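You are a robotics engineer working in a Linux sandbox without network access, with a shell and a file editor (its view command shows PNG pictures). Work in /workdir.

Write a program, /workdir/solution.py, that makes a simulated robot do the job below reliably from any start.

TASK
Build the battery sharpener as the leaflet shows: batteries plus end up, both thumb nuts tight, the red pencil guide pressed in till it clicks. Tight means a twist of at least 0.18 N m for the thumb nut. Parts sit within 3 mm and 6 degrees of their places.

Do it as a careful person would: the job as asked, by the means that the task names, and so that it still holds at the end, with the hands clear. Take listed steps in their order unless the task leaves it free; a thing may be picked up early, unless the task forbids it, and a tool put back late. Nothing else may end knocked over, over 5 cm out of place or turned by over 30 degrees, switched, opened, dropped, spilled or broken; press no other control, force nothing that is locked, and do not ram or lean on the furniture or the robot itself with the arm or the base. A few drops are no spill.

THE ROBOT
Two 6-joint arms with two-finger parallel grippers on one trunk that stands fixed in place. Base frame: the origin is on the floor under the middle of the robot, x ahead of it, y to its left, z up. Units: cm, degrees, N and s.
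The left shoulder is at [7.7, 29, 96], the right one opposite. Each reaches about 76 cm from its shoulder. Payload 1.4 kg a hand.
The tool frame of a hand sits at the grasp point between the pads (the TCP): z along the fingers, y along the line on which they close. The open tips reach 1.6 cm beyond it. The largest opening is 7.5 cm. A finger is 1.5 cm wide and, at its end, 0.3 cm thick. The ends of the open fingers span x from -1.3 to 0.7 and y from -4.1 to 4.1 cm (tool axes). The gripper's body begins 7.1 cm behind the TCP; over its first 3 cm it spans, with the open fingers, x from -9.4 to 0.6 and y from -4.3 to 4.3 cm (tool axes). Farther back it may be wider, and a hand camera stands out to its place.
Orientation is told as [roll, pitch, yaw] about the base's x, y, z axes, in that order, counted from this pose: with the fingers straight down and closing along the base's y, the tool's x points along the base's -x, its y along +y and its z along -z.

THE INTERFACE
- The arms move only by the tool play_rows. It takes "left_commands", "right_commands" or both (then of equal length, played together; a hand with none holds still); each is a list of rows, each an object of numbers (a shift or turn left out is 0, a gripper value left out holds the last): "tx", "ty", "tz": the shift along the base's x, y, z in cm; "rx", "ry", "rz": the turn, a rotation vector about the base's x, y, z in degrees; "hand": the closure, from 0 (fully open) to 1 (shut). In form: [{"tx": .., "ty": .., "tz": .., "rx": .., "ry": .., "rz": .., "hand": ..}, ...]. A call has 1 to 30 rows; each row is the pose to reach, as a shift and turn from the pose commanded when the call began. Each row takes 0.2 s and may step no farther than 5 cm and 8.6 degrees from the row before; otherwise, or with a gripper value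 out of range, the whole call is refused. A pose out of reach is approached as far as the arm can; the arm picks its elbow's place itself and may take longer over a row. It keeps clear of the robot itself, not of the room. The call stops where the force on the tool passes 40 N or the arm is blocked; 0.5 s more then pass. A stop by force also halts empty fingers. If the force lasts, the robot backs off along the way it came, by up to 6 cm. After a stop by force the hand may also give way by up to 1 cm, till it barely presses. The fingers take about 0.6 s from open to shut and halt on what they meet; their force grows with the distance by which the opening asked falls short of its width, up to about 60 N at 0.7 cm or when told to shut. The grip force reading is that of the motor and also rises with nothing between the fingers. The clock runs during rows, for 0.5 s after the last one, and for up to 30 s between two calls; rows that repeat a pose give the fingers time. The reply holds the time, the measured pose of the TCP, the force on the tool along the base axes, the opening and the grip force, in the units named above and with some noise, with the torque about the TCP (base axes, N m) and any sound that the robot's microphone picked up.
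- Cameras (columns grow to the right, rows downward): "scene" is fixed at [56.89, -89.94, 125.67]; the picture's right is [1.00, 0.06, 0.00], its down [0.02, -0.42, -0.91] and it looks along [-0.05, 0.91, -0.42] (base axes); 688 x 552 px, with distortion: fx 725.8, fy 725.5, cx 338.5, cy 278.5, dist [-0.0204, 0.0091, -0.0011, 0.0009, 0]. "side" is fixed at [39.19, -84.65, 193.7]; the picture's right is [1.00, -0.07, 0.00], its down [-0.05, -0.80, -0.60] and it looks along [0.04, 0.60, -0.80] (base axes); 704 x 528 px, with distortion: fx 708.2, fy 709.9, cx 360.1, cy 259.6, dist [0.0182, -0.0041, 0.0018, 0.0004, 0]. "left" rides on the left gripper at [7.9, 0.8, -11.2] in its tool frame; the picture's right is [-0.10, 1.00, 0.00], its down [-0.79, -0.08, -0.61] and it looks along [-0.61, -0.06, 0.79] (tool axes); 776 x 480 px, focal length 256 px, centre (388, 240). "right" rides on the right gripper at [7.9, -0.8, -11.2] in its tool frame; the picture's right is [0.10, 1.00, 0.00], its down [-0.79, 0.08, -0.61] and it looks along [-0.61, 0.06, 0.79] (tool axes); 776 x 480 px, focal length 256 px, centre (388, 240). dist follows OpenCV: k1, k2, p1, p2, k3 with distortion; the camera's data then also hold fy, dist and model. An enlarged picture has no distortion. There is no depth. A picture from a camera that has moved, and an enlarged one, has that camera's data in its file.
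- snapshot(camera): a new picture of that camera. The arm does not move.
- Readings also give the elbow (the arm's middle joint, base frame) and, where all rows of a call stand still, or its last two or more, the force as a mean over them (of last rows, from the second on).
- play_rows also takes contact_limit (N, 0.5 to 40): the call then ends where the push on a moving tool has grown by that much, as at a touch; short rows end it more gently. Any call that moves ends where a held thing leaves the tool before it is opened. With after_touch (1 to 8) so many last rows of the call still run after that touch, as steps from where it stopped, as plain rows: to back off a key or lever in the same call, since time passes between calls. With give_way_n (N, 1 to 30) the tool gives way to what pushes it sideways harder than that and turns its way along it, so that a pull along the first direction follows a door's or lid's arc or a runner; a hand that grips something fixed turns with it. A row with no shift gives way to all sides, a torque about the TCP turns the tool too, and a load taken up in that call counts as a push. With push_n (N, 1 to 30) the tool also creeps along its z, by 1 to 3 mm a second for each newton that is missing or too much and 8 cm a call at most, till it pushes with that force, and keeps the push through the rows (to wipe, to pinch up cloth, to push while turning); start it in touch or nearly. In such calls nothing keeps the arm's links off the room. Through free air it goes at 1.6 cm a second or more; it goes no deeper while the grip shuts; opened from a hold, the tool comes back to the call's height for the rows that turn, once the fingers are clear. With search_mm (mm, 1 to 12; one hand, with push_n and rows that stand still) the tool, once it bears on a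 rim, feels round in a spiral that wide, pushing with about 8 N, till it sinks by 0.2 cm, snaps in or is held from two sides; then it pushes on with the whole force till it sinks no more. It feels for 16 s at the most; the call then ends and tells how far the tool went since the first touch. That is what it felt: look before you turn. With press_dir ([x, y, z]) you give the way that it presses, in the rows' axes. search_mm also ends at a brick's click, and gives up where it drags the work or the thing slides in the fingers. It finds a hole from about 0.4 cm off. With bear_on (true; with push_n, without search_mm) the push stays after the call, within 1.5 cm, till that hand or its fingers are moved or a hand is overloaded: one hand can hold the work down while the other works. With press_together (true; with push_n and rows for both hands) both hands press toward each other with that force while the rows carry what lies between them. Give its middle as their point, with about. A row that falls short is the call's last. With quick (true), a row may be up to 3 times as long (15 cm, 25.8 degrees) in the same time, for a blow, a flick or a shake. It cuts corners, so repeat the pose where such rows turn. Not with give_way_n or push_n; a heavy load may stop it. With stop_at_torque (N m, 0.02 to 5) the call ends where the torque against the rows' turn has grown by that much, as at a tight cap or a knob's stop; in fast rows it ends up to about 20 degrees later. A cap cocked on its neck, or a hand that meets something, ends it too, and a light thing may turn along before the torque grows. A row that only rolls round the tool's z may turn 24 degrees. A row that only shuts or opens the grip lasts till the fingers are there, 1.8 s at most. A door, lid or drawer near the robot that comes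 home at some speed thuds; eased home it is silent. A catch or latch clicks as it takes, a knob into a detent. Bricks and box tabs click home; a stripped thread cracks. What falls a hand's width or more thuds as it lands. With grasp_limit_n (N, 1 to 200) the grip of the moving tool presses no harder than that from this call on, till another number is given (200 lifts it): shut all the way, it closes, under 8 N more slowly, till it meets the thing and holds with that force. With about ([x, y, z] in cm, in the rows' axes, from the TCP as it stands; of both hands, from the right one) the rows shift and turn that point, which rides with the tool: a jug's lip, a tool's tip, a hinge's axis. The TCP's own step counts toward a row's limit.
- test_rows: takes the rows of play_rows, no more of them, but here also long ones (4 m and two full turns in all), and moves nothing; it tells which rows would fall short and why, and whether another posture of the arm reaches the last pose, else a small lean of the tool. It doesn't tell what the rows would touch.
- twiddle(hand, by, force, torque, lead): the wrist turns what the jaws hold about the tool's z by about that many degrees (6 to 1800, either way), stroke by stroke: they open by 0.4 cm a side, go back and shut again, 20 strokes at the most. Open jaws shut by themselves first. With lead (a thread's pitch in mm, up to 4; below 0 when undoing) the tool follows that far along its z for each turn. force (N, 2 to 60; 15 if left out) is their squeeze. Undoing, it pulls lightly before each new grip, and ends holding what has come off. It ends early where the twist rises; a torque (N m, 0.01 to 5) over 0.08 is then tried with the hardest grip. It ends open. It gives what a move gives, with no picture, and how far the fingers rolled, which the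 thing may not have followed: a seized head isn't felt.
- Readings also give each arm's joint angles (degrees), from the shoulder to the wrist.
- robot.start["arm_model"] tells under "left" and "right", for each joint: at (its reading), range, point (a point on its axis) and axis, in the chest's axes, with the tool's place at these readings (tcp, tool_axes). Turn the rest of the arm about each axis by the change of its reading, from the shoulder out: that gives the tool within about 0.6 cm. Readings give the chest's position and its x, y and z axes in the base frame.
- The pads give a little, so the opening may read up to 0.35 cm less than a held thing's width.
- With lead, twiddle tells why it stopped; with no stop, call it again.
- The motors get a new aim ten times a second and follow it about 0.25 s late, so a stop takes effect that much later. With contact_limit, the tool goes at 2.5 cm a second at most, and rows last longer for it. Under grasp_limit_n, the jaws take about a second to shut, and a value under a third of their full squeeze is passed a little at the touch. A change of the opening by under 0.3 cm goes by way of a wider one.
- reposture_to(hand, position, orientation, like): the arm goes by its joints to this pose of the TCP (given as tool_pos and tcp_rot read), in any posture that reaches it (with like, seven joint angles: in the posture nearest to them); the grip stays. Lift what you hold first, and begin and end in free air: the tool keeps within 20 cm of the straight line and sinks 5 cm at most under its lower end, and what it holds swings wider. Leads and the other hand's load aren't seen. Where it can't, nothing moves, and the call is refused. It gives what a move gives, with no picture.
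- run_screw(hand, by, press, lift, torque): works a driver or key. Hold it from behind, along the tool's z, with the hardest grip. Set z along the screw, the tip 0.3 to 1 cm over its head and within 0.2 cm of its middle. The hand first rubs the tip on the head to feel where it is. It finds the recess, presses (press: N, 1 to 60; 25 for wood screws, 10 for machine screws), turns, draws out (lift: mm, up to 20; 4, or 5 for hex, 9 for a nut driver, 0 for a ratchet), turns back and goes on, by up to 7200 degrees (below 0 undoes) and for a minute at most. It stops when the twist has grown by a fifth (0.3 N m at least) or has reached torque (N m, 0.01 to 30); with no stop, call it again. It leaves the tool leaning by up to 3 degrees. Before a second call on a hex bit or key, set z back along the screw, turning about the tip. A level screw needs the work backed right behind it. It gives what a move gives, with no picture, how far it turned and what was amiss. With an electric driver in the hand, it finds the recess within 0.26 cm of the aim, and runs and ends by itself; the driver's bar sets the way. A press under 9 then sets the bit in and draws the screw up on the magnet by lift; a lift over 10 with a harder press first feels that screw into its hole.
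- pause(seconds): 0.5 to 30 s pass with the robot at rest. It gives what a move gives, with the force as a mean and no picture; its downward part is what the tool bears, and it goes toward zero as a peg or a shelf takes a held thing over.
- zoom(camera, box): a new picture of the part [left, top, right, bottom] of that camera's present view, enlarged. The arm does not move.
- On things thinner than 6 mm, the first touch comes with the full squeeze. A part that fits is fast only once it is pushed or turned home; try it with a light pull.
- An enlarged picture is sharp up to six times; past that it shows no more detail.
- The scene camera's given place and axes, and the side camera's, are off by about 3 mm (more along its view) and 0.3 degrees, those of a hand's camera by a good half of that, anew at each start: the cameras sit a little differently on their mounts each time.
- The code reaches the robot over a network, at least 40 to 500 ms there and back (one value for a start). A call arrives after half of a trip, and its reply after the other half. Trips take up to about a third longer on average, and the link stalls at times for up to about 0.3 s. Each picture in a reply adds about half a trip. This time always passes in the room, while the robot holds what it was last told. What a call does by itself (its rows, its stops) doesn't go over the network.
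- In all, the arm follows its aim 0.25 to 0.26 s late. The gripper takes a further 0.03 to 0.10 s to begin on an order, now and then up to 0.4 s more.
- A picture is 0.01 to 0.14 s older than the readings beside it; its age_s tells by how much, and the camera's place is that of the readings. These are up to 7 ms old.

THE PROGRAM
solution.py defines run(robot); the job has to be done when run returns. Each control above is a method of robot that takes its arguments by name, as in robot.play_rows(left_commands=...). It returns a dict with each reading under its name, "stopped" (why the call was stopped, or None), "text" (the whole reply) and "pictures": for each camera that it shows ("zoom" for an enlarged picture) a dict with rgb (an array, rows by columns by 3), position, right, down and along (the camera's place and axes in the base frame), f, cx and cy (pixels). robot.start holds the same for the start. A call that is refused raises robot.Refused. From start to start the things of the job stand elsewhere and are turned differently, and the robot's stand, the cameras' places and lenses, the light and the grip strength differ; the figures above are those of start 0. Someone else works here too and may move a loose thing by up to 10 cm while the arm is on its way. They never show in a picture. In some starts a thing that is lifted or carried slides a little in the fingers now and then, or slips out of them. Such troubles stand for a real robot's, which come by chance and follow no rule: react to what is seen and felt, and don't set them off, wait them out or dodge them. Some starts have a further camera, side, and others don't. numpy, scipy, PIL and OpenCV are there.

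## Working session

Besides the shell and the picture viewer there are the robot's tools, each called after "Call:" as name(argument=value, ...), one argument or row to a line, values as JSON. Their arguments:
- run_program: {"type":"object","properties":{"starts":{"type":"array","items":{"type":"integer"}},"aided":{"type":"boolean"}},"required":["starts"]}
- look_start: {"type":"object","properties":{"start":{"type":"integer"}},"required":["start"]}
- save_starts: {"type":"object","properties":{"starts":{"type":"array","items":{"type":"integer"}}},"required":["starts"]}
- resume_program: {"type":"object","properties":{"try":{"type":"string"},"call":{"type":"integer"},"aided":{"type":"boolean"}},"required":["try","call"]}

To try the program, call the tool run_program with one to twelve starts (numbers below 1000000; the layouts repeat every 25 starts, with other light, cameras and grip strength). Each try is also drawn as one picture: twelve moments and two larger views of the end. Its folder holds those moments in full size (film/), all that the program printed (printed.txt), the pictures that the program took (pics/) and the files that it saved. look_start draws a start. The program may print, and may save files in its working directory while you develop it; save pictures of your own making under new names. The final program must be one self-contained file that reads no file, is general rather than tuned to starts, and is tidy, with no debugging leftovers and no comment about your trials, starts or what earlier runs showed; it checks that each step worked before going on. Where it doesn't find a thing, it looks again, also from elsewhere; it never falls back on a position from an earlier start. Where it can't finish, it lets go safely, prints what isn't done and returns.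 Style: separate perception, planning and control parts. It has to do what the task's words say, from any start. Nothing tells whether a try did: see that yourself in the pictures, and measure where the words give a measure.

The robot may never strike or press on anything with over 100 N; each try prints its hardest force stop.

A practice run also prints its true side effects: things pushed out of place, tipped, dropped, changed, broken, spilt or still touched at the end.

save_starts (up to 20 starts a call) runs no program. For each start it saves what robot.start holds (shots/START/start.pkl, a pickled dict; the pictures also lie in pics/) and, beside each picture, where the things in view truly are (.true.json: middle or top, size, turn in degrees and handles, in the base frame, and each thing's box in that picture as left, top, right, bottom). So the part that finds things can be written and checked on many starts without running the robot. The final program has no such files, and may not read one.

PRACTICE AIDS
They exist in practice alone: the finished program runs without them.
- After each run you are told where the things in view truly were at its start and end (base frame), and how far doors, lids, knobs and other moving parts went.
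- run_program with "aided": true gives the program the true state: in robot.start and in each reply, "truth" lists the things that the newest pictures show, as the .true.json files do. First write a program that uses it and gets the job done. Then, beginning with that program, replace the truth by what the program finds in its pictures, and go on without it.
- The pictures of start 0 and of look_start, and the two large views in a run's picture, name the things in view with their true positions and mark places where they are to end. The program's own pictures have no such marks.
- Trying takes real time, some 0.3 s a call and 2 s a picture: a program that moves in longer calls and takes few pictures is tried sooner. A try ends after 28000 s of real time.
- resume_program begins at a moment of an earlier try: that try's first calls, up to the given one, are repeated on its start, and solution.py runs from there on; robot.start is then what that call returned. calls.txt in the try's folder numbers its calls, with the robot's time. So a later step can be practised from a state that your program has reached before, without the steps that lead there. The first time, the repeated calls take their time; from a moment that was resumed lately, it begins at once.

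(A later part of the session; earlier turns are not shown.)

```bash
cd /workdir; cat src/e_survey.py; cat src/g_hand.py
```

```text
from e_chain import *
# ======================================================================================
# Perception, part 3: what stands where, worked out together with the cameras' errors
# ======================================================================================

# What there is to find, the plainest first.
INVENTORY = ["hood", "base", "leaflet", "motor block", "battery", "battery", "pencil guide", "thumb nut", "thumb nut",
             "idler gear", "gear deck", "drive gear", "shavings cup", "ring gear", "cutter head", "spacer", "spacer", "spacer"]
# What goes with a thing, and how the two lie relative to the spot of the table that they stand on.
COMPANIONS = {"motor block": [Body("motor block", Pose()), Body("motor", Pose(UP * 0.6))],
              "leaflet": [Body("leaflet", LEAFLET_SLANT), Body("leaflet's foot", Pose())]}


class World:
    """What is known of the table: the things on it, and which of them are fitted to the base."""

    def __init__(self):
        self.table = TABLE_HEIGHT
        self.table_edges = ANYWHERE
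        self.things = []
        self.fitted = []

    @property
    def base(self):
        return self.loose("base")[0]

    @property
    def frame(self):
        """The big parts by which the sharpener's pose is seen."""
        return self.fitted_as("hood") or [self.base, *self.fitted_as("gear deck")]

    def loose(self, kind):
        return [thing for thing in self.things if thing.kind == kind and thing not in self.fitted]

    def fitted_as(self, kind):
        return [thing for thing in self.fitted if thing.kind == kind]

    def group(self, thing):
        """The thing with all that moves with it."""
        if thing.kind == "base":
            return [thing, *self.fitted]
        return [thing, *(rider for rider in thing.riders if rider not in self.fitted)]

    @property
    def standing(self):
        """The things that stand on the table itself."""
        carried = [body for thing in self.things for body in self.group(thing)[1:]]
        return [thing for thing in self.things if thing not in carried]

    def bodies(self, without=()):
        return [body for body in [*self.things, BEAM] if body not in without]

    def put(self, thing, pose):
        move = pose @ thing.pose.inverse()
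        for body in self.group(thing):
            body.pose = Pose(move(body.pose.p), proper(move.R @ body.pose.R))

    def stand(self, thing, pose):
        """Notes that a thing has come to rest at about this pose."""
        if thing.at(pose).fallen:
            rest = min(rests_of(thing.kind), key=lambda rest: abs(rest.lean - pose.lean))
            self.put(thing, upright((*thing.at(pose).middle[:2], self.table), heading(pose.R[:, 2])) @ rest)
        else:
            self.put(thing, upright((*pose.p[:2], self.table if thing in self.standing else thing.pose.p[2]), pose.yaw))

    def lose(self, thing, pose):
        """Notes that a thing has fallen from this pose."""
        for body in self.things:
            body.riders = [rider for rider in body.riders if rider is not thing]
        self.fitted = [body for body in self.fitted if body is not thing]
        self.stand(thing, pose)

    def foreseen(self, pose, steps):
        """The world as it would be with the base at this pose and these first steps done."""
        then, used = copy.copy(self), {"base", *(step.kind for step in steps)}
        then.fitted = [Body(step.kind, pose @ Pose(step.seat)) for step in steps]
        then.things = [self.base.at(pose), *then.fitted, *(thing for thing in self.things if thing.kind not in used)]
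        return then

    def edge_room(self, points):
        """How far inside the table's edge the outermost of the points lies."""
        return -beyond(self.table_edges, points).max()

    @property
    def missing(self):
        """The kinds, one for each piece, that haven't been found."""
        return list((Counter(INVENTORY) - Counter(thing.kind for thing in self.things)).elements())

    def find_missing(self, views):
        for kind in self.missing:
            model = COMPANIONS.get(kind, [Body(kind, Pose())])
            pose, score = locate(views, model, self.things, self.table, self.table_edges)
            SCORES.append((kind, round(float(score), 2)))  # dev
            if score > PRESENT:
                first, *first.riders = placed(model, pose)
                self.things += [first, *first.riders]

    def seek(self, views, thing):
        """For each way in which a thing may rest, its presence at its likeliest pose on the table, and that pose."""
        group, spot = self.group(thing), upright((*thing.middle[:2], self.table), thing.pose.yaw)
        models = [[thing.at(rest)] for rest in rests_of(thing.kind)] if thing.kind in FALLEN else [placed(group, spot.inverse())]
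        for model in models:
            pose, score = locate(views, model, self.bodies([*group, BEAM]), self.table, self.table_edges, spot.p)
            log("seek", thing.kind, model[0].pose.lean, "->", score, spot.p, pose.p, pose.yaw)  # dev
            yield score, pose @ model[0].pose

    def find_moved(self, views, suspect):
        """Seeks the suspect, and whatever else isn't seen in its place; tells which things stay lost."""
        lost = []
        for thing in self.standing:
            group = self.group(thing)
            score, weight = presence(views, group, self.bodies([*group, BEAM]), self.table)
            if suspect in group or (weight > 0.4 and score < PRESENT + 0.06):
                log("doubt", thing.kind, score, weight)  # dev
                better, pose = max(self.seek(views, thing), key=lambda found: found[0] - 0.03 * thing.at(found[1]).fallen)
                if better > max(PRESENT, score + 0.03):
                    self.put(thing, pose)
                elif score < PRESENT:
                    lost.append(thing)
        if suspect and suspect not in self.standing + self.fitted[:-1] and not lost:
            score, weight = presence(views, [suspect], self.bodies([suspect, BEAM]), self.table)
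            log("carried", suspect.kind, score, weight)  # dev
            if weight > 0.4 and score < 0.35:
                self.lose(suspect, suspect.pose)
                return self.find_moved(views, suspect)
        return lost

    def find_rest(self, views, thing):
        """Tells from close views, by paints and edges, whether a thing stands or lies, and which way round."""
        others, poses = self.bodies([thing]), [pose for score, pose in self.seek(views, thing) if score > PRESENT - 0.06]
        poses += [pose.moved(np.r_[np.zeros(3), np.pi * UP], thing.at(pose).middle) for pose in poses if 40 < pose.lean < 170]

        def likeliness(pose):
            seen = [sight([view], [thing.at(pose)], others, ROUGHLY, 1.0) for view in views]
            score = np.average([one.quality + paint_match(view, [thing.at(one.pose)], others, self.table, 0.1)[0]
                                for view, one in zip(views, seen)], weights=[0.1 + one.count ** 0.5 for one in seen])
            log("rest", thing.kind, pose.lean, heading(pose.R[:, 2]), thing.at(pose).middle, score, np.array([one.quality for one in seen]))  # dev
            return score

        self.put(thing, max(poses, key=likeliness, default=thing.pose))
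SCORES = []  # dev


def register(view, world, seed):
    """The camera's pose near the supposed one that best lays the things' paints on its picture (a random search)."""
    chance, marks = np.random.default_rng(seed), []
    for thing in world.standing:
        corners = Body(thing.kind, Pose()).corners
        points = thing.pose(chance.uniform(corners.min(0), corners.max(0), (400, 3)))
        marks.append((points[contains(thing, points)][:16], evidence_of(view, [thing]) + 0.3, ball_round(thing.kind)[1] ** 0.5))
    points = chance.permutation(cells_at(world.table)[beyond(world.table_edges, CELLS) < -1])[:400]
    marks.append((points[~hidden_from(view.pose.p, points, world.bodies())], likeness(view, "table") - 1, 8.0))
    spread = np.repeat((0.6, np.radians(4)), 3)
    best, width = np.zeros(6), np.eye(6)
    for blur in (8, 6, 4, 3, 2, 1.5, 1.5):
        trials = best + chance.normal(size=(800, 6)) @ width.T
        axes = Rotation.from_rotvec(trials[:, 3:] * spread[3:]).as_matrix() @ view.pose.R
        scores = -0.03 * (trials ** 2).sum(1)
        for points, image, weight in marks:
            local = (points - view.pose.p - (trials * spread)[:, None, :3]) @ axes
            pixels = view.focal * local[..., :2] / np.maximum(local[..., 2:], 1) + view.centre - 0.5
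            values = pick_pixels(cv2.GaussianBlur(image * unscreened(view), (0, 0), blur), pixels) * view.shows(pixels, local[..., 2])
            scores += weight * values.mean(1)
        elite = trials[np.argsort(-scores)[:40]]
        best, width = elite.mean(0), np.linalg.cholesky(1.5 * np.cov(elite.T))
    return view.pose.moved(best * spread)


class Shot:
    """A view in a survey, from a fixed camera or from that of a hand."""

    def __init__(self, view, hand=None):
        self.view, self.hand, self.chain, self.read = view, hand, hand and hand.chain, hand and hand.read
        self.told, self.sightings = view.pose, {}
        self.spread = np.repeat((0.12, np.radians(0.25)) if hand else (0.3, np.radians(0.3)), 3)

    def expected(self, errors=None):
        return self.chain.true_pose(self.read, errors) @ self.hand.mount if self.hand else self.told

    def sensitivity(self):
        """How the camera moves with each of the chain's errors."""
        pose, steps = self.expected(), 1e-4 * np.eye(len(self.chain.errors))
        return np.transpose([pose.twist_to(self.expected(self.chain.errors + step)) / 1e-4 for step in steps])

    def measure(self, world, radius):
        """Notes where the view shows each thing relative to the camera, and how surely; tells the share that it found."""
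        self.sightings, due = {}, 0
        for thing in world.standing:
            group = world.group(thing)
            others = world.bodies(group)
            match, weight = paint_match(self.view, group, others, world.table, radius)
            due += weight >= 0.15
            if match < 0.5 or weight < 0.15:
                continue
            seen = sight([self.view], [body for body in group if body.shape.edges], others, ROUGHLY, radius)
            if seen.quality > 0.35 and seen.count > 8:
                spin = 0.005 if thing.kind in TURNED_PARTS else 1e3
                floor = information_of((0.05, 0.05, 0.05, 0.01, 0.01, spin), thing.pose.R if thing.fallen else np.eye(3))
                information = seen.information - seen.information @ np.linalg.solve(seen.information + floor, seen.information)
                self.sightings[thing] = self.view.pose.inverse() @ seen.pose, information
        return len(self.sightings) / (due + 0.5)

    def find_bearings(self, world):
        """Measures a new view; where that finds little, the camera is taken to be far off and its pose is sought."""
        best = self.measure(world, 1.5), self.view.pose, self.sightings
        for attempt in range(3 if self.chain else 0):
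            if best[0] > 0.75:
                break
            self.view.place(self.told)
            self.view.place(register(self.view, world, attempt))
            best = max(best, (self.measure(world, 1.5), self.view.pose, self.sightings), key=lambda one: len(one[2]))
        self.view.place(best[1])
        self.sightings = best[2]


def adjust(world, shots, chains):
    """Moves the things, the cameras and the chains' errors so that all sightings agree (Gauss-Newton).

    Without chains, the table's height stays too.
    """
    things = world.standing
    sizes = [1] + [3] * len(things) + [len(Chain.USUAL_ERRORS)] * len(chains) + [6] * len(shots)
    slots = {key: np.arange(end - size, end) for key, size, end in zip(["table", *things, *chains, *shots], sizes, np.cumsum(sizes))}
    for tolerance in (300, 100, 30, 10, 10):
        normal, pull = np.zeros((sum(sizes), sum(sizes))), np.zeros(sum(sizes))

        def add(columns, slopes, miss, information):
            normal[np.ix_(columns, columns)] += slopes.T @ information @ slopes
            pull[columns] -= slopes.T @ information @ miss

        if chains:
            add(slots["table"], np.eye(1), np.array([world.table - TABLE_HEIGHT]), np.eye(1) / 0.3 ** 2)
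        else:
            add(slots["table"], np.eye(1), np.zeros(1), np.eye(1) * 1e8)
        for thing in things:
            add(slots[thing], np.eye(3), np.zeros(3), np.diag([0.1, 0.1, 10]))
        for chain in chains:
            add(slots[chain], np.eye(len(chain.errors)), chain.errors - chain.USUAL_ERRORS, np.diag(chain.ERROR_SPREAD ** -2))
        for shot in shots:
            camera, columns, slopes = shot.view.pose, slots[shot], np.eye(6)
            if shot.chain in chains:
                columns, slopes = np.r_[columns, slots[shot.chain]], np.c_[slopes, -shot.sensitivity]
            add(columns, slopes, shot.expected().twist_to(camera), np.diag(shot.spread ** -2))
            for thing, (local, information) in shot.sightings.items():
                seen = camera @ local
                miss = thing.pose.twist_to(seen)
                if thing.kind not in TURNED_PARTS:
                    miss[3:] = np.cross(thing.pose.R[:, 2], seen.R[:, 2])
                lever = np.eye(6)
                lever[:3, 3:] = np.cross(seen.p - camera.p, np.eye(3))
                add(np.r_[slots[shot], slots[thing], slots["table"]], np.c_[lever, -np.eye(6)[:, [0, 1, 5, 2]]], miss,
                    information / (1 + miss @ information @ miss / tolerance))
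                MISS[id(shot), id(thing)] = miss @ information @ miss, thing.kind, miss.reshape(2, 3) @ thing.pose.R, np.diag(information)  # dev
        step = np.linalg.solve(normal, pull)
        world.table += step[0]
        for thing in things:
            x, y, yaw = step[slots[thing]]
            world.put(thing, thing.pose.moved(np.array([x, y, step[0], 0, 0, yaw])))
        for chain in chains:
            chain.errors = chain.errors + step[slots[chain]]
        for shot in shots:
            shot.view.place(shot.view.pose.moved(step[slots[shot]]))
MISS = {}  # dev
from f_plan import *
# ======================================================================================
# Control: one hand with its camera
# ======================================================================================

GENTLE = 20  # N; joint friction alone reads up to about 15


class Setback(Exception):
    """A move didn't work out; the suspect, if any, may not be where it was thought to be."""

    def __init__(self, reason, suspect=None):
        super().__init__(reason)
        self.suspect = suspect


class Hand:
    """Poses given to and told by a hand are true ones; read and aim are in the robot's own reckoning."""

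    def __init__(self, robot, side, world):
        self.robot, self.side, self.world, self.chain = robot, side, world, Chain(robot.start, side)
< truncated lines 286-324 >
...n zip(readings[first:first + 30], closures[first:]):
                twist = self.aim.twist_to(reading)
                rows.append(dict(zip(("tx", "ty", "tz", "rx", "ry", "rz", "hand"),
                                     map(float, (*twist[:3], *np.degrees(twist[3:]), closure)))))
            try:
                self.note(self.robot.play_rows(**{f"{self.side}_commands": rows}, **options))
            except self.robot.Refused as refusal:
                raise Setback(f"a move was refused ({refusal})") from refusal
            self.closure = rows[-1]["hand"]
            self.aim = self.aim_after([self.aim, *readings[first:first + 30]])
            trace(self, poses[first + len(rows) - 1], len(rows), options)  # dev
            if self.slipped:
                raise Setback(f"the {self.held.kind} slipped out of the hand")
            if self.stopped:
                return False
        return True

    def aim_after(self, readings):
        """The pose that stays commanded after a call that was to pass through these readings."""
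        if not self.stopped:
            return readings[-1]
        if "line" not in self.stopped:
            return self.read
        passed = [a.moved(a.twist_to(b) * share) for a, b in zip(readings, readings[1:]) for share in np.linspace(0, 1, 9)]
        return min(passed, key=lambda pose: np.linalg.norm(pose.twist_to(self.read) * (1, 1, 1, 5, 5, 5)))

    def line(self, start, goal, step):
        twist = start.twist_to(goal)
        count = 1 + int(max(np.linalg.norm(twist[:3]) / step, np.degrees(np.linalg.norm(twist[3:])) / min(6, 4 * step)))
        return [start.moved(twist * (i + 1) / count) for i in range(count)]

    def move(self, goal, step=1.5, rest=0, **options):
        return self.play(self.line(self.aimed, goal, step) + [goal] * rest, **options)

    def settle(self, goal):
        """Comes to the goal in a dwindling spiral, which leaves friction and play evenly spread."""
        spiral = [goal.shifted(radius * direction(120 * i)) for i, radius in enumerate(np.linspace(0.35, 0.04, 9))]
        self.play(self.line(self.aimed, spiral[0], 1.0) + spiral[1:] + [goal] * 2)
        self.hang = self.pose.p[2] - self.aimed.p[2]

    def swing(self, pivot, degrees, sink=0.0, step=7.0, **options):
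        """Turns the tool about the upright line through the pivot."""
        twist = np.r_[0, 0, -sink, 0, 0, np.radians(degrees)]
        arc = [self.aimed.moved(twist * share, pivot) for share in np.linspace(0, 1, 2 + int(abs(degrees) / step))[1:]]
        return self.play(arc + arc[-1:] * 2, **options)

    def reach(self, goal, **options):
        """Moves slowly to the goal, and makes up for the way that it falls short."""
        if self.move(goal, step=0.5, rest=1, **options) and np.linalg.norm(goal.p - self.pose.p) > 0.12:
            self.move(self.aimed.shifted(0.8 * (goal.p - self.pose.p)), rest=1, **options)

    def sink(self, start, depth, rows, sway=0.17, rock=0.0, pivot=None, lead=(), **options):
        """Goes down from start, swaying in ever new directions and rocking by so many degrees about the pivot."""
        poses = list(lead)
        for row in range(1, rows + 1):
            fade = min(1, (rows - row) / 3)
            shift = sway * fade * np.sin(1.2 * row) * direction(23 * row) - UP * depth * min(1, row / (rows - 3))
            poses.append(start.moved(np.r_[shift, UP * np.radians(rock) * fade * np.sin(0.7 * row)], pivot))
        return self.play(poses, **options)

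    def follow(self, route):
        poses = []
        for first, last in zip(route, route[1:]):
            gap = stance_gap(first, last)
            if gap > 0.01:
                count = 1 + int(max(gap / 2.2, (abs(last - first)[[0, 3, 4, 5]]).sum() / 7))
                poses += [pose_of(self.chain, stance) for stance in np.linspace(first, last, count + 1)[1:]]
                poses.append(poses[-1])
        return self.play(poses)

    def travel(self, goal, thing=None):
        """Goes to the goal clear of everything, with the thing that it holds."""
        room = Room.of(self.world, self.world.group(thing) if thing else ())
        route = plan_route(self.chain, room, Load.of(self.opening, self.held), self.aimed, goal)
        if route is None:
            self.bad_poses.append(goal)
            raise Setback("there is no clear way")
        if not self.follow(route):
            raise Setback(f"the arm stopped on its way ({self.stopped})")
        if not thing and np.linalg.norm(self.aim.twist_to(self.read) * (1, 1, 1, 20, 20, 20)) > 0.5:
            self.aim = self.read
            self.move(goal)

    def park(self):
        """Goes high up to its own side; where it finds no clear way, it first rises straight."""
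        goal = tool_pose((29, 1.3 * self.chain.foot[1], self.world.table + 31), -0.5 * self.chain.foot[1], 20)
        for tries_left in range(4, -1, -1):
            try:
                return self.travel(goal) if np.linalg.norm(self.pose.p - goal.p) > 2 else None
            except Setback:
                if not tries_left:
                    raise
                self.move(self.pose.shifted(3 * UP - 0.5 * direction(heading(self.pose.p - self.chain.foot))), contact_limit=GENTLE)

    def open(self, width):
        self.held = None
        return self.play([self.aimed] * 2, [max(0, 1 - width / MOST_OPEN)] * 2)

    def let_go(self, rise):
        self.open(self.opening + 1.12)
        self.move(self.aimed.lifted(rise), step=0.8)

    def shut(self, force):
        return self.play([self.aimed] * 3, [1.0] * 3, grasp_limit_n=force)

    def spans(self, thing):
        """Whether the shut fingers stand as far apart as they do on this thing."""
        return abs(self.opening + 0.15 - grip_width(thing.kind, thing.pose.inverse() @ self.pose)) < 0.4

    def view_from(self, tool):
        """The camera's geometry with the tool at this pose."""
        return View.of(self.lens, tool @ self.mount)

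    def screens(self):
        return [piece.at(self.pose, 0.08) for piece in finger_pieces(self.opening) + PALM[:2]]

    def look(self, points=None):
        """A picture, enlarged round the points if any are given."""
        if points is None:
            picture = self.robot.snapshot(camera=self.side)["pictures"][self.side]
        else:
            box = zoom_box(self.view_from(self.pose), points)
            picture = self.robot.zoom(camera=self.side, box=box)["pictures"]["zoom"]
        self.read = camera_pose(picture) @ self.told_mount.inverse()
        return View.of(picture, self.pose @ self.mount, self.screens())

    def find_mount(self):
        """Measures how the camera sits on the gripper, if the fingers are plain to see."""
        view = self.look(self.pose(list(itertools.product((-2.5, 1), (-5, 5), (-1, 2.2)))))
        mount, quality = fit_mount(View(view.rgb, view.focal, view.centre, self.told_mount), self.opening)
        log("mount", self.side, quality, self.told_mount.twist_to(mount) * [1, 1, 1, 57, 57, 57])  # dev
        if quality > 0.7:
            self.mount = mount


def zoom_box(view, points):
    """The part of a view, of its own proportions, that holds the points."""
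    pixels = np.clip(view.project(points)[0], 0, view.size)
    low, high = pixels.min(0), pixels.max(0)
    size = view.size * np.clip(1.08 * ((high - low) / view.size).max(), 1 / 6, 1)
    corner = np.clip((low + high - size) / 2, 0, view.size - size)
    return [int(value) for value in (*corner, *(corner + size))]


class Scout:
    """Looks the table over with all cameras."""

    HIGH, LOW = (31, 35), (9, 18)  # the hand's heights over the table: above everything, and as at work

    def __init__(self, robot, world, hands):
        self.robot, self.world, self.hands = robot, world, hands
        self.cameras = {name: View.of(picture) for name, picture in robot.start["pictures"].items() if name in ("scene", "side")}

    def bulk(self, without=None):
        return [piece for hand in self.hands if hand is not without for piece in hand.chain.bulk(hand.read, hand.opening)]

    def fixed_shots(self):
        return [Shot(View.of(self.robot.snapshot(camera=name)["pictures"][name], camera.pose, self.bulk()))
                for name, camera in self.cameras.items()]

    def fixed_zooms(self, points):
        for name, camera in self.cameras.items():
            yield View.of(self.robot.zoom(camera=name, box=zoom_box(camera, points))["pictures"]["zoom"], camera.pose, self.bulk())

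    def views_from_afar(self, body, points):
        """Enlarged views of a body and the points from the fixed cameras, each posed so that it shows the body where it is."""
        for view in self.fixed_zooms(np.vstack([body.corners, points])):
            seen = sight([view], [body], [], (0.6, 0.6, 0.6, 0.01, 0.01, 0.01), 1.5)
            log("afar", seen.quality, seen.count, body.pose.twist_to(seen.pose) * [1, 1, 1, 57, 57, 57], show("afar", view, [body.at(seen.pose)]))  # dev
            if seen.quality > 0.55 and seen.count > 100:
                view.place(body.pose @ seen.pose.inverse() @ view.pose)
                yield view

    def hand_shot(self, hand):
        view = hand.look()
        view.screens += self.bulk(hand)
        return Shot(view, hand)

    def tour(self, shots, hand, marks, count, heights):
        """Yields shots of the marks from new places, and parks the hand."""
        taken = [hand.chain.true_pose(shot.read) for shot in shots if shot.hand is hand]
        for tool in plan_views(self.world, hand, marks, count, heights, taken):
            try:
                hand.travel(tool)
            except Setback:
                continue
            hand.settle(tool)
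            if hand.mount is hand.told_mount:
                hand.find_mount()
            yield self.hand_shot(hand)
        hand.park()

    def table_marks(self, middle, radius):
        points = cells_at(self.world.table + 1)[::8, ::8].reshape(-1, 3)
        near = points[np.linalg.norm((points - middle)[:, :2], axis=1) < radius]
        on_top = beyond(self.world.table_edges, near) < 2
        return near[on_top] if on_top.any() else near

    def take_in(self, shots, shot):
        shots.append(shot)
        shot.find_bearings(self.world)
        adjust(self.world, shots, [hand.chain for hand in self.hands])
        shot.measure(self.world, 0.5)
        adjust(self.world, shots, [hand.chain for hand in self.hands])
        log("shot", shot.hand.side, len(shot.sightings), shot.told.twist_to(shot.view.pose) * [1, 1, 1, 57, 57, 57], show("shot", shot.view, [b for b in self.world.things if b.shape.edges]))  # dev

    def take_stock(self, shots):
        """Finds the table and all things on it anew."""
        world, views = self.world, [shot.view for shot in shots]
        world.table_edges, world.things = find_table(views, world.table), []
        world.find_missing(views)
        for radius in (1.5, 0.6):
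            for shot in shots:
                shot.measure(world, radius)
            adjust(world, shots, [hand.chain for hand in self.hands])
        log("stock", world.missing, SCORES[-18:], show("stock", shots[0].view, [b for b in self.world.things if b.shape.edges]))  # dev

    def survey(self):
        """Finds the things, and measures on them how the hands differ from their readings."""
        world = self.world
        for hand in self.hands:
            hand.park()
            hand.find_mount()
        shots = self.fixed_shots()
        self.take_stock(shots)
        for hand in self.hands:
            self.take_in(shots, self.hand_shot(hand))
        for _ in range(3):
            middle = np.median([thing.pose.p for thing in world.things] or [(50, 0, 0)], axis=0)
            for hand in self.hands:
                for shot in self.tour(shots, hand, self.table_marks(middle, 42), 2, self.HIGH):
                    self.take_in(shots, shot)
            self.take_stock(shots)
            if not world.missing:
                break
        if {"base", "hood", "leaflet"} & set(world.missing):
            raise Setback(f"can't find the {', '.join(world.missing)}")
        for hand in self.hands:
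            marks = np.array([thing.pose(UP * (thing.height + 0.1)) for thing in world.things if thing.kind in GRIPS])
            for shot in self.tour(shots, hand, marks, 5, self.LOW):
                self.take_in(shots, shot)
        self.cameras = {name: shot.view for name, shot in zip(self.cameras, shots)}
        log("WORLD", world.table, [(t.kind, *map(float, t.pose.p[:2].round(1)), round(t.pose.yaw)) for t in world.things])  # dev

    def inspect(self, shots, thing):
        """Looks closely at a thing that may have fallen over."""
        around = thing.middle + 4.5 * np.r_[np.eye(3), -np.eye(3)]
        hand = min(self.hands, key=lambda hand: np.linalg.norm(hand.chain.foot - thing.middle))
        close = [Shot(view) for view in self.fixed_zooms(around)]
        for _ in self.tour(shots, hand, thing.corners[thing.corners[:, 2] > thing.middle[2]], 3, self.LOW):
            close.append(Shot(hand.look(around), hand))
        keep("inspect", self.world, [shot.view for shot in shots], [shot.view for shot in close], thing)  # dev
        self.world.find_rest([shot.view for shot in close], thing)
        log("inspect", thing.kind, thing.pose.lean, thing.middle, [show("inspect", shot.view, [thing], self.world.things) for shot in close])  # dev
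        shots += close

    def look_again(self, suspect=None):
        """Makes sure of where everything stands, above all the suspect; what isn't found is sought from further places."""
        world = self.world
        for hand in sorted(self.hands, key=lambda hand: hand.pose.p[2]):
            hand.park()
        shots, lost = self.fixed_shots() + [self.hand_shot(hand) for hand in self.hands], [suspect] if suspect else []
        for radius in (13, 25, 45):
            middle, radius = (lost[0].pose.p, radius) if lost else (world.base.pose.p, 45)
            hands = sorted(self.hands, key=lambda hand: np.linalg.norm(hand.chain.foot - middle))[:1 if radius < 20 else 2]
            for hand in hands if lost or world.missing else []:
                shots += self.tour(shots, hand, self.table_marks(middle, radius), 2, self.HIGH)
            world.find_missing([shot.view for shot in shots])
            lost = world.find_moved([shot.view for shot in shots], suspect)
            if not lost and not world.missing:
                break
        for thing in world.standing:
            if thing.fallen or (thing is suspect and thing.kind in FALLEN):
                self.inspect(shots, thing)
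        for radius in (1.5, 0.6):
            for shot in shots:
                shot.measure(world, radius)
            adjust(world, shots, [])
        log("AGAIN", [t.kind for t in lost], world.missing, [show("again", shot.view, [b for b in self.world.things if b.shape.edges]) for shot in shots[:4]])  # dev
```

```bash
cd /workdir; cat src/f_plan.py
```

```text
from e_survey import *
# ======================================================================================
# Planning: clearances, routes, grasps and free spots
# ======================================================================================


@functools.lru_cache(None)
def skin(kind):
    """Points on the edges of a shape's boxes and on the walls of its tubes."""
    points = []
    for solid in SHAPES[kind].solids:
        if isinstance(solid, Box):
            for a, b in itertools.combinations(bounds(solid), 2):
                if np.count_nonzero(a != b) == 1:
                    points.append(np.linspace(a, b, 2 + int(np.linalg.norm(a - b) / 0.5)))
        else:
            angles = np.linspace(0, 2 * np.pi, max(6, int(solid.radius * 14)), endpoint=False)
            for z in np.linspace(solid.z0, solid.z1, 2 + int((solid.z1 - solid.z0) / 0.7)):
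                points.append(ring_points(solid.radius, angles, z) + (solid.x, solid.y, 0))
    return np.vstack(points)


class Load:
    """Convex pieces that move with the tool."""

    def __init__(self, pieces):
        self.pieces = [(piece.faces, piece.corners.min(0), piece.corners.max(0)) for piece in pieces]
        self.corners = np.vstack([piece.corners for piece in pieces])
        self.low, self.high = self.corners.min(0), self.corners.max(0)

    @classmethod
    @functools.lru_cache(8)
    def of(cls, opening, held=None):
        """The gripper, with a body given in the tool's frame."""
        carried = [hull_of(solid).at(held.pose) for solid in held.shape.solids] if held else []
        return cls(finger_pieces(opening) + PALM + carried)


class Room:
    """Things to keep clear of, on a table of the given height."""

    FAR = 3.0

    def __init__(self, bodies, table=-np.inf):
        self.table = table
        self.points = np.vstack([body.pose(skin(body.kind)) for body in bodies])
        solids = [(body.pose, solid) for body in bodies for solid in body.shape.solids]
        self.axes = np.array([pose.R for pose, _ in solids])
        self.middles = np.array([pose((s.x, s.y, (s.z0 + s.z1) / 2)) for pose, s in solids])
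        self.halves = np.array([(*half_sizes(s), (s.z1 - s.z0) / 2) for _, s in solids])
        self.round = np.array([isinstance(s, Tube) for _, s in solids])
        self.spans = np.linalg.norm(self.halves, axis=1)

    @classmethod
    def of(cls, world, without=()):
        return cls(world.bodies(without), world.table)

    def distances(self, points, within=FAR):
        """From each point to the nearest solid."""
        low, high = points.min(0), points.max(0)
        near = np.linalg.norm(self.middles - np.clip(self.middles, low, high), axis=1) < self.spans + within
        if not near.any():
            return np.full(len(points), within)
        local = np.abs((points - self.middles[near, None]) @ self.axes[near])
        tubes = self.round[near]
        local[tubes, :, 0], local[tubes, :, 1] = np.hypot(local[tubes, :, 0], local[tubes, :, 1]), 0
        out = local - self.halves[near, None]
        gaps = np.linalg.norm(np.maximum(out, 0), axis=2) + np.minimum(out.max(2), 0)
        return np.minimum(gaps.min(0), within)

    def clearance(self, tool, load):
        corners = tool(load.corners)
        least = min(corners[:, 2].min() - self.table, self.distances(corners).min())
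        points = (self.points - tool.p) @ tool.R
        points = points[((points > load.low - least) & (points < load.high + least)).all(1)]
        for faces, low, high in load.pieces:
            near = points[((points > low - least) & (points < high + least)).all(1)]
            if len(near):
                least = min(least, (near @ faces[:, :3].T + faces[:, 3]).max(1).min())
        return least

    def arm_clearance(self, chain, joints):
        elbow, wrist, bend = chain.forward(joints)[1][2:5]
        centres = np.vstack([np.linspace(elbow, wrist, 5)[1:], bend])
        return (np.minimum(self.distances(centres, 9.0), centres[:, 2] - self.table) - (4, 4, 4, 5.5, 5.5)).min()


def stance_of(chain, tool):
    """A tool pose as bearing, reach, height, yaw off the bearing, tilt and roll."""
    yaw, pitch, roll = Rotation.from_matrix(tool.R @ FINGERS_DOWN).as_euler("ZYX", degrees=True)
    out = tool.p - chain.foot
    return np.array([heading(out), np.hypot(*out[:2]), tool.p[2], wrap(yaw - heading(out)), -pitch, roll])


def pose_of(chain, stance):
    bearing, reach, height, yaw, tilt, roll = stance
    axes = Rotation.from_euler("ZYX", [bearing + yaw, -tilt, roll], degrees=True).as_matrix()
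    return Pose(np.r_[(chain.foot + reach * direction(bearing))[:2], height], axes @ FINGERS_DOWN)


def stance_gap(a, b):
    """Roughly the farthest that a part of the gripper goes between two stances."""
    d = b - a
    return np.linalg.norm([np.radians(d[0]) * max(a[1], b[1]), d[1], d[2], 0.25 * (d[3] + d[0]), 0.25 * d[4]])


def plan_route(chain, room, load, start, goal):
    """Stances that lead from start to goal clear of the room, or None."""
    a, b = stance_of(chain, start), stance_of(chain, goal)
    ends = [(s, 0.7 * room.clearance(pose, load) - 0.1, chain.joints_for(pose)[1]) for s, pose in ((a, start), (b, goal))]
    least_margin = min(3.0, ends[0][2] - 0.5, ends[1][2] - 0.5)

    def free(route, widening):
        """Whether the route keeps a gap that widens at this rate away from its two ends."""
        stances = np.vstack([np.linspace(first, last, 2 + int(stance_gap(first, last) / 1.2))
                             for first, last in zip(route, route[1:])])
        for stance in [*stances[-2::-4], *stances]:
            tool = pose_of(chain, stance)
            joints, margin = chain.joints_for(tool)
            need = min(2.0, *[spare + widening * stance_gap(end, stance) for end, spare, _ in ends])
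            if margin < least_margin or room.clearance(tool, load) < need or room.arm_clearance(chain, joints) < min(need, 0.5):
                return False
        return True

    def above(stance, height):
        """The stance raised, and drawn in as far as the arm needs."""
        raised = np.r_[stance[:2], max(height, stance[2]), stance[3:]]
        while raised[1] > 30 and chain.joints_for(pose_of(chain, raised))[1] < least_margin + 1:
            raised[1] -= 0.5
        return raised

    def arch(first, last, widening):
        lowest = max(first[2], last[2])
        arches = ([first, above(first, lowest + rise), above(last, lowest + rise), last] for rise in range(0, 28, 3))
        return next((route for route in itertools.chain([[first, last]], arches) if free(route, widening)), None)

    def climb(path, chance):
        """The path with a further step out of a narrow place."""
        steps = path[-1] + (0, -1, 2, 0, 0, 0) + chance.normal(size=(12, 6)) * (2.5, 2, 1.5, 8, 4, 0)
        steps = sorted(steps, key=lambda s: -room.clearance(pose_of(chain, s), load) - 0.1 * s[2])
        return path + list(itertools.islice((step for step in steps if free([path[-1], step], 0.06)), 1))

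    route = arch(a, b, 0.2)
    chance = np.random.default_rng(0)
    for _ in range(0 if route else 4):
        out, back = [a], [b]
        for _ in range(7):
            middle = arch(out[-1], back[-1], 0.08)
            if middle:
                return out[:-1] + middle + back[-2::-1]
            out, back = climb(out, chance), climb(back, chance)
    return route


@functools.lru_cache(None)
def grasp_on(kind, axis, yaw, tilt):
    """The tool's pose in a part's frame that has the axis in the middle of the pads' touching piece.

    A hand that leans far out grips higher, to keep its camera off the table, and with its fingertips, for reach.
    """
    grip, axes = GRIPS[kind], tool_pose((0, 0, 0), yaw, tilt).R
    tips, case = ((piece.corners @ axes[2]).min() for piece in (FINGERS[0][1], CAMERA_CASE))
    height = np.clip(0.7 - case, grip.floor - tips, grip.top - 0.65 - tips)
    pad = PAD[(PAD[:, 2] > 0.2) | (tilt < 55)] @ axes.T
    return Pose(np.r_[axis - pad[pad[:, 2] + height < grip.top, :2].mean(0), height], axes)


def grip_width(kind, grasp):
    """How wide a part is between the fingers; one that lies may be gripped by its two ends."""
    return Body(kind, Pose()).height if abs(grasp.R[2, 1]) > 0.7 else 2 * GRIPS[kind].radius


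def open_width(kind, gap=0.9):
    return min(MOST_OPEN, 2 * (GRIPS[kind].radius + gap))


def approach_height(kind):
    """How far above its grasp the fingertips are clear of the gripped piece."""
    grip = GRIPS[kind]
    tops = [s.z1 for s in SHAPES[kind].solids if np.hypot(s.x - grip.axes[0][0], s.y - grip.axes[0][1]) < 1]
    return max(tops) - grip.floor + 1.5


def lift_height(kind):
    """How far a thing is lifted straight up; the motor's pinion stands in a hole."""
    return 3.0 if kind == "motor" else 1.5


def strain(chain, room, load, tool, heights, least=0.35):
    """How awkward it is to move the tool through these heights above a pose; infinite where it can't."""
    joints, margin = min((chain.joints_for(tool.lifted(height)) for height in (min(heights), max(heights))), key=lambda j: j[1])
    if margin < 2.5:
        return np.inf
    gap = room.arm_clearance(chain, joints)
    for height in heights:
        gap = min(gap, room.clearance(tool.lifted(height), load))
        if gap < least:
            return np.inf
    headroom = chain.joints_for(tool.lifted(max(heights) + 5))[1] > 2.5
    return 4 * max(0, 1.0 - gap) ** 2 + (max(0, 14 - margin) / 6) ** 2 + (stance_of(chain, tool)[3] / 70) ** 2 + (not headroom)


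TILTS = (-15, -8, 0, 7, 14, 21, 28, 35, 42, 49, 53, 56, 59, 63, 67, 70, 74)
YAWS = range(-180, 180, 10)
EASY_ELBOW = np.radians(32)  # bent by this much, the arm has 2 cm of reach to spare
RELAY_COST = 3.0  # of setting a thing down and taking it up anew
# A transfer: which hand takes a thing how (in the thing's frame), and where the thing ends.
Transfer = namedtuple("Transfer", "cost hand grasp goal drop")


def seen_share(hand, tool, points, bodies):
    """How many of the points the hand's camera sees past the bodies."""
    view = hand.view_from(tool)
    return np.mean(view.shows(*view.project(points), 15) & ~hidden_from(view.pose.p, points, bodies))


def unseen_share(world, hand, tool, thing, pose=None):
    points = (pose or thing.pose)(skin(thing.kind))
    return 1 - seen_share(hand, tool, points[::1 + len(points) // 40], world.bodies(world.group(thing)))


def shunned(hand, tool):
    """A cost for coming near the poses at which the hand has had a setback."""
    return sum(4 * np.exp(-np.sum((tool.twist_to(bad) / (4, 4, 15, 0.3, 0.3, 0.3)) ** 2)) for bad in hand.bad_poses)


def grasp_costs(world, hand, thing, pose, step=None):
    """For each (axis, tilt, yaw) of a grasp, what it costs at this pose, with the drop it leaves.

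    With a step, the pose is the step's seat; else the thing is taken up or set down there.
    """
    kind, group = thing.kind, world.group(thing)
    room, others = Room.of(world, group), world.bodies(group)
    own = Room([body.at(thing.pose.inverse() @ body.pose) for body in group])
    load = Load.of(open_width(kind, 0.5 if step else 0.9))
    top = max(step.gates[0] + 1.5 if step else 0, approach_height(kind))
    drops = DROPS.get(kind, [0]) if step and step.seat[:2] != POST else [0]
    landmarks = world.frame[0].pose(skin(world.frame[0].kind))
    landmarks = landmarks[landmarks[:, 2] > world.frame[0].pose.p[2] + world.frame[0].shape.solids[0].z1 - 0.1][::5]
    costs = {}
    for axis in GRIPS[kind].axes:
        watched = pose(ring_points(GRIPS[kind].radius, np.arange(6.0), step.gates[-1] if step else 0.5) + (*axis, 0))
        for tilt, yaw in itertools.product(TILTS, YAWS):
            if abs(wrap(pose.yaw + yaw - heading(pose.p - hand.chain.foot))) > 105:
                continue
            grasp = grasp_on(kind, axis, yaw, tilt)
            tool = pose @ grasp
            if hand.chain.joints_for(tool)[1] < 2.5 or own.clearance(grasp, load) < 0.12:
                continue
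            drop = next((d for d in drops[:-1] if room.clearance(tool.lifted(d), load) > 0.45), drops[-1])
            cost = strain(hand.chain, room, load, tool, np.linspace(drop, top, 2 + int(top / 2.5))) + drop
            if cost == np.inf:
                continue
            cost += 3 * (1 - seen_share(hand, tool, watched, others)) + shunned(hand, tool)
            cost += (WEIGHTS.get(kind, 0) * (direction(yaw)[:2] @ axis) / 12) ** 2  # its weight would swivel it in the grip
            if step:
                high = step.gates[0] + 0.5
                cost += 60 * max(0, 0.15 - seen_share(hand, tool.lifted(high), landmarks, [thing.at(pose.lifted(high))]))
            costs[axis, tilt, yaw] = cost, drop
    return costs


def best_transfer(hand, thing, picks, places, goal, fussy):
    """The cheapest pairing of a pick and a place; a round thing may be turned between them."""
    best = Transfer(np.inf, hand, None, None, 0)
    for (axis, tilt, yaw), (pick_cost, _) in picks.items():
        for place_yaw in [yaw] if thing.kind in TURNED_PARTS else YAWS:
            place_cost, drop = places.get((axis, tilt, place_yaw), (np.inf, 0))
            cost = pick_cost + place_cost + ((tilt - 10) / (15 if fussy else 40)) ** 2
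            if cost < best.cost:
                best = Transfer(cost, hand, grasp_on(thing.kind, axis, yaw, tilt), goal @ upright((0, 0, 0), place_yaw - yaw), drop)
    return best


def free_spots(world, thing, yaws, cost_of):
    """Upright poses of the thing with room round them, the cheapest first and no two alike."""
    room, own = Room.of(world, world.group(thing)), Room([thing.at(Pose())])
    outline_points = skin(thing.kind)
    outline_points = outline_points[outline_points[:, 2] < 4.0]
    outline_points = outline_points[::1 + len(outline_points) // 120]
    on_table = np.array([body.pose.p for body in world.standing if body is not thing])
    poses = [upright((x, y, world.table), yaw) for x in np.arange(25, 62, 1.5) for y in np.arange(-42, 43, 1.5) for yaw in yaws]
    taken = []
    for pose in sorted(poses, key=cost_of):
        if any(np.linalg.norm(pose.p - other.p) < 5 and abs(wrap(pose.yaw - other.yaw)) < 15 for other in taken):
            continue
        points = pose(outline_points)
        if own.distances(pose.inverse()(on_table)).min() > 2 and world.edge_room(points) > 4 and room.distances(points).min() > 2:
            taken.append(pose)
            yield pose


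def plan_fitting(world, hands, thing, step):
    """The transfer onto the step's seat or, where that is awkward, the transfer to a spot from which it is easy."""
    seat = world.base.pose @ Pose(step.seat)
    picks = {hand: grasp_costs(world, hand, thing, thing.pose) for hand in hands}
    places = {hand: grasp_costs(world, hand, thing, seat, step) for hand in hands}
    best = min((best_transfer(hand, thing, picks[hand], places[hand], seat, True) for hand in hands), key=lambda t: t.cost)
    fitter = min(hands, key=lambda hand: min([cost + ((key[1] - 10) / 15) ** 2 for key, (cost, _) in places[hand].items()],
                                             default=np.inf) + 0.02 * np.linalg.norm(hand.chain.foot - thing.pose.p))
    ideal = best_transfer(fitter, thing, dict.fromkeys(places[fitter], (0, 0)), places[fitter], seat, True)
    if best.cost < ideal.cost + RELAY_COST or thing not in world.standing:
        return best, True

    def handiness(pose):
        reach = np.linalg.norm((pose((*GRIPS[thing.kind].axes[0], 0)) - fitter.chain.foot)[:2])
        return abs(reach - 41) + 0.3 * np.linalg.norm(pose.p - thing.pose.p) + 0.05 * abs(wrap(pose.yaw - seat.yaw))

    yaws = seat.yaw + np.array([0, 25, -25, 50, -50]) if thing.kind in TURNED_PARTS else [0]
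    best_cost, direct = best.cost, True
    for spot in itertools.islice(free_spots(world, thing, yaws, handiness), 8):
        there = {hand: grasp_costs(world, hand, thing, spot) for hand in hands}
        first = min((best_transfer(hand, thing, picks[hand], there[hand], spot, False) for hand in hands), key=lambda t: t.cost)
        second = min(best_transfer(hand, thing, there[hand], places[hand], seat, True).cost for hand in hands)
        if 0.3 * first.cost + second + RELAY_COST - 1 < best_cost:
            best, best_cost, direct = first, 0.3 * first.cost + second + RELAY_COST - 1, False
            if second < ideal.cost + 1 and first.cost < 5:
                break
    return best, direct


def fallen_grasps(world, hands, thing, pose, ways):
    """Cost, hand and grasp for each feasible way (yaw off the thing's heading, tilt) to take up a fallen thing at this pose."""
    kind, room, own, found = thing.kind, Room.of(world, [thing]), Room([thing.at(pose)]), []
    ends = GRIPS[kind].top - 0.6, 0.6 + min(s.z0 for s in thing.shape.solids if s.radius > GRIPS[kind].radius - 0.1)
    for yaw, tilt in ways:
        tool = tool_pose((0, 0, 0), heading(pose.R[:, 2]) + yaw, tilt)
        width = grip_width(kind, pose.inverse() @ tool)
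        for hand, height in itertools.product(hands, [thing.height / 2] if width == thing.height else ends):
            at = tool.shifted(pose(UP * height) - tool((0, 0, 0.9)))
            at = at.lifted(max(0, world.table + 0.3 - at(FINGERS[0][1].corners)[:, 2].min()))
            load = Load.of(min(MOST_OPEN, width + 1.2))
            cost = strain(hand.chain, room, load, at, np.linspace(0, approach_height(kind), 3), 0.2)
            if cost < np.inf and own.clearance(at, load) > 0.3:
                cost += shunned(hand, at) + 3 * unseen_share(world, hand, at, thing, pose) + (width == thing.height)
                found.append((cost, hand, pose.inverse() @ at))
    return found


def cheapest_placing(world, thing, picks, spots, aim, play):
    """The cheapest transfer by one of the picks to one of the (cost, spot)s, with the thing's lean within play of the aim."""
    kind, room, options = thing.kind, Room.of(world, [thing]), []
    for (cost, hand, grasp), tilt in itertools.product(picks, range(-45, 75, 5)):
        axes = tool_pose((0, 0, 0), 0, tilt).R @ grasp.R.T
        off = abs(round(Pose(R=axes).lean) - aim)
        if off <= play:
            pose = upright((0, 0, 0), -heading(axes[:, 2]) if aim else 0) @ on_spot(kind, axes)
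            options.append((cost + off / 8 + abs(tilt - 15) / 50, hand, grasp, pose))
    best = Transfer(np.inf, None, None, None, 0)
    for least, hand, grasp, pose in sorted(options, key=lambda option: option[0])[:60]:
        load = Load.of(min(MOST_OPEN, grip_width(kind, grasp) + 1))
        for cost, spot in spots:
            if least + cost + 0.5 < best.cost:
                tool = spot @ pose @ grasp
                cost += least + strain(hand.chain, room, load, tool, np.linspace(0, approach_height(kind), 3), 0.25)
                if cost < best.cost and room.distances((spot @ pose)(skin(kind))).min() > 2:
                    best = min(best, Transfer(cost + shunned(hand, tool), hand, grasp, spot @ pose, 0), key=lambda t: t.cost)
    return best


def plan_righting(world, hands, thing):
    """A transfer that stands a fallen thing up or, failing that, lays it on its side where that is easy; or None."""
    kind, lean = thing.kind, round(thing.pose.lean)
    yaws = range(0, 360, {90: 90, 180: 20}.get(lean, 180))
    picks = fallen_grasps(world, hands, thing, thing.pose, itertools.product(yaws, range(-35, 60, 5)))
    near = free_spots(world, thing, [0], lambda spot: np.linalg.norm(spot.p - thing.pose.p))
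    spots = [(0.05 * np.linalg.norm(spot.p - thing.pose.p), upright(spot.p, yaw))
             for spot in itertools.islice(near, 30 if picks else 0) for yaw in range(0, 360, 30)]
    best = cheapest_placing(world, thing, picks, spots, 0, ROCKS_BACK[kind])
    if best.cost > 4 * RELAY_COST:
        on_side, ways = on_spot(kind, turn([0, np.pi / 2, 0])), [(0, -30), (180, 50)]
        handy = [(cost + 2 * RELAY_COST + min([pick[0] for pick in fallen_grasps(world, hands, thing, spot @ on_side, ways)] + [np.inf]),
                  spot) for cost, spot in spots]
        relay = cheapest_placing(world, thing, picks, sorted(handy, key=lambda pair: pair[0])[:40], 90, 5 * (lean > 90))
        best = min(best, relay, key=lambda t: t.cost)
    return best if best.hand else None


def plan_clearing(world, hands, thing):
    """The part that stands nearest to a thing, if any is in its way, and a transfer of it to a spot farther off."""
    room = Room([thing])
    gaps = {other: room.distances(other.pose(skin(other.kind)), 8).min() for other in world.standing
            if other is not thing and other.kind in STEP_OF and not other.fallen}
    for other in sorted((other for other in gaps if gaps[other] < 8), key=gaps.get):
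        picks = {hand: grasp_costs(world, hand, other, other.pose) for hand in hands}
        spots = free_spots(world, other, [other.pose.yaw], lambda spot: np.linalg.norm(spot.p - other.pose.p))
        for spot in itertools.islice((spot for spot in spots if room.distances(spot(skin(other.kind)), 11).min() > 10), 5):
            move = min((best_transfer(hand, other, picks[hand], picks[hand] and grasp_costs(world, hand, other, spot), spot, False)
                        for hand in hands), key=lambda t: t.cost)
            if move.cost < 12:
                return other, move
    return None, None


def base_awkwardness(hands, pose):
    """How badly the base stands for the arms, above all for the nearer one."""
    near, far = np.sort([[np.linalg.norm(pose((*xy, 0))[:2] - hand.chain.foot[:2]) for xy in (DRIVE_PIN, *RODS)]
                         for hand in hands], axis=0)
    return (np.sum(np.maximum(0, abs(near - 40) - 6) ** 2) / 20 + np.sum(np.maximum(0, far - 48) ** 2) / 90
            + (wrap(pose.yaw + 90) / 20) ** 2)


def motor_trouble(world, hands, pose):
    """How hard the motor would be to fit with the base at this pose; it can't be set down on its way."""
    step, costs = STEP_OF["motor"], [50]
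    then, seat = world.foreseen(pose, STEPS[:STEPS.index(step)]), pose @ Pose(step.seat)
    for motor, hand in itertools.product(world.loose("motor"), hands):
        picks = {key: (0, 0) for key in grasp_costs(then, hand, motor, motor.pose)}
        costs.append(best_transfer(hand, motor, picks, picks and grasp_costs(then, hand, motor, seat, step), seat, True).cost)
    return max(0, min(costs) - 9)


def plan_base_move(world, hands, gain):
    """A transfer of the base to a place that is handier by this much, or None."""
    base, picks = world.base, {}
    best, bar = None, base_awkwardness(hands, base.pose) + motor_trouble(world, hands, base.pose) - gain

    def cost_of(pose):
        brink = max(0, 9 - world.edge_room(pose(bounds(base.shape.solids[0]))))
        return base_awkwardness(hands, pose) + 0.05 * np.linalg.norm(pose.p - base.pose.p) + 0.1 * brink ** 2

    for spot in itertools.islice(free_spots(world, base, np.arange(-120, -55, 10), cost_of), 12 if bar > 0 else 0):
        if cost_of(spot) > bar:
            break
        cost = cost_of(spot) + motor_trouble(world, hands, spot)
        if cost < bar:
            picks = picks or {hand: grasp_costs(world, hand, base, base.pose) for hand in hands}
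            move = min((best_transfer(hand, base, picks[hand], grasp_costs(world, hand, base, spot), spot, False)
                        for hand in hands), key=lambda t: t.cost)
            if move.cost < 12:
                best, bar = move, cost
    return best


def plan_regrasp(world, hands, thing):
    """A hand and its grasp for a thing that is to stay where it is."""
    costs = {hand: grasp_costs(world, hand, thing, thing.pose) for hand in hands}
    return min((best_transfer(hand, thing, costs[hand], costs[hand], thing.pose, True) for hand in hands),
               key=lambda t: t.cost + 0.1 * np.linalg.norm(t.hand.pose.p - thing.pose.p))


def plan_vantage(world, hand, thing, tool):
    """The tool's pose nearest to this one from which the hand's camera sees a thing well."""
    room, load, ahead = Room.of(world), Load.of(hand.opening), direction(yaw_and_tilt(tool)[0])
    poses = [tool.shifted(ahead * far + UP * high) for far in (0, 3, 6, 9) for high in (0, 3, 6)]
    poses = [tool] + [pose for pose in poses[1:] if strain(hand.chain, room, load, pose, [0], 1.0) < np.inf]
    return min(poses, key=lambda pose: max(0.3, unseen_share(world, hand, pose, thing)) + 0.02 * np.linalg.norm(pose.p - tool.p))


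def plan_views(world, hand, marks, count, heights, taken):
    """Tool poses at these heights over the table that show the marks between them, in postures unlike those taken."""
    chain, room, load = hand.chain, Room.of(world), Load.of(hand.opening)
    big = [body for body in world.bodies() if body.corners[:, 2].max() > world.table + 7]

    def shown_from(tool):
        view = hand.view_from(tool)
        screens = [piece.at(tool, 0.5) for piece in finger_pieces(hand.opening) + PALM[:2]]
        return (view.shows(*view.project(marks), 35) & (np.linalg.norm(marks - view.pose.p, axis=1) < heights[1] + 28)
                & ~hidden_from(view.pose.p, marks, big, screens))

    def posture(tool):
        return chain.joints_for(tool)[0] * (1, 1, 1, 1, 1, 0.3)

    middle, options = heading(marks.mean(0) - chain.foot), {}
    for stance in np.random.default_rng(len(taken)).uniform((middle - 75, 20, world.table + heights[0], -55, -10, 0),
                                                            (middle + 75, 60, world.table + heights[1], 55, 40, 0), (600, 6)):
        tool = pose_of(chain, stance)
        joints, margin = chain.joints_for(tool)
        over_table = world.edge_room(tool.p[None]) > (-12 if heights[0] > 25 else -2)
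        if margin > 9 and over_table and tool.p[0] > 20 and -0.3 < tool.p[1] / chain.foot[1] < 1.6:
            shown = shown_from(tool)
            if shown.mean() > 0.15 and room.clearance(tool.lifted(-1), load) >= Room.FAR and room.arm_clearance(chain, joints) > 2:
                options[tool] = posture(tool), shown
    postures, times, chosen = [posture(tool) for tool in taken], sum(shown_from(tool) for tool in taken), []
    for _ in range(min(count, len(options))):
        chosen.append(max(options, key=lambda tool: (options[tool][1] / (1 + times) ** 2).sum()
                          * np.linalg.norm(postures - options[tool][0], axis=1).min() ** (0.5 if heights[0] > 25 else 2)))
        postures, times = postures + [options[chosen[-1]][0]], times + options[chosen[-1]][1]
    return sorted(chosen, key=lambda tool: -tool.p[1] / chain.foot[1])


def plan_rocking(world, hand, thing, pivot, most):
    """By how many degrees, up to most, the hand can rock both ways about the upright line through the pivot."""
    room, load = Room.of(world, [thing]), Load.of(hand.opening)
    for degrees in np.linspace(0, most, 7)[1:]:
        for sign in (1, -1):
            tool = hand.pose.moved(np.radians([0, 0, 0, 0, 0, sign * degrees]), pivot)
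            if strain(hand.chain, room, load, tool, [0, -0.5], 0.15) == np.inf:
                return degrees - most / 6
    return most


def plan_strokes(world, hand, nut):
    """The tilt, and the first and last yaw, of the longest clockwise stroke on a nut."""
    room, load = Room.of(world, [nut]), Load.of(open_width(nut.kind))
    yaws = round(heading(nut.pose.p - hand.chain.foot)) + np.arange(80, -81, -10)
    strokes = []
    for tilt in TILTS[2:]:
        tools = [upright(nut.pose.p) @ grasp_on(nut.kind, (0, 0), yaw, tilt) for yaw in yaws]
        free = [margin > 7 and joints[2] > EASY_ELBOW and room.clearance(tool, load) > 0.4
                and room.clearance(tool.lifted(0.6), load) > 0.8
                for tool, (joints, margin) in zip(tools, map(hand.chain.joints_for, tools))]
        runs = [[yaw for yaw, _ in run] for clear, run in itertools.groupby(zip(yaws, free), lambda pair: pair[1]) if clear]
        strokes += [(tilt, run[0], run[-1]) for run in runs]
    return max(strokes, key=lambda stroke: stroke[1] - stroke[2] - 1.5 * abs(stroke[0] - 7), default=(0, 0, 0))


def nut_hand(world, hands, nut):
    """The hand that has the longer and more upright stroke on a nut, or is there already."""
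    def merit(hand):
        tilt, first, last = plan_strokes(world, hand, nut)
        return min(first - last, 130) - 2 * abs(tilt - 7) - 0.5 * np.linalg.norm(hand.pose.p - nut.pose.p)

    return max(hands, key=merit)


def plan_press(world, hands, thing):
    """A hand, and its pose relative to an upright thing, with the shut fingertips on the middle of its top."""
    room, load, options = Room.of(world, [thing]), Load.of(0.0), []
    for hand, yaw, tilt in itertools.product(hands, YAWS, (0, 7, 14, 21, 28, 35)):
        tips = tool_pose((0, 0, 0), yaw, tilt)
        tips = tips.shifted(UP * thing.height - tips((0, 0, 1.65)))
        cost = strain(hand.chain, room, load, upright(thing.pose.p) @ tips, [-0.5, 3]) + ((tilt - 7) / 10) ** 2
        options.append((cost + 0.03 * np.linalg.norm(hand.pose.p - thing.pose.p), hand, tips))
    return min(options, key=lambda option: option[0])[1:]
```

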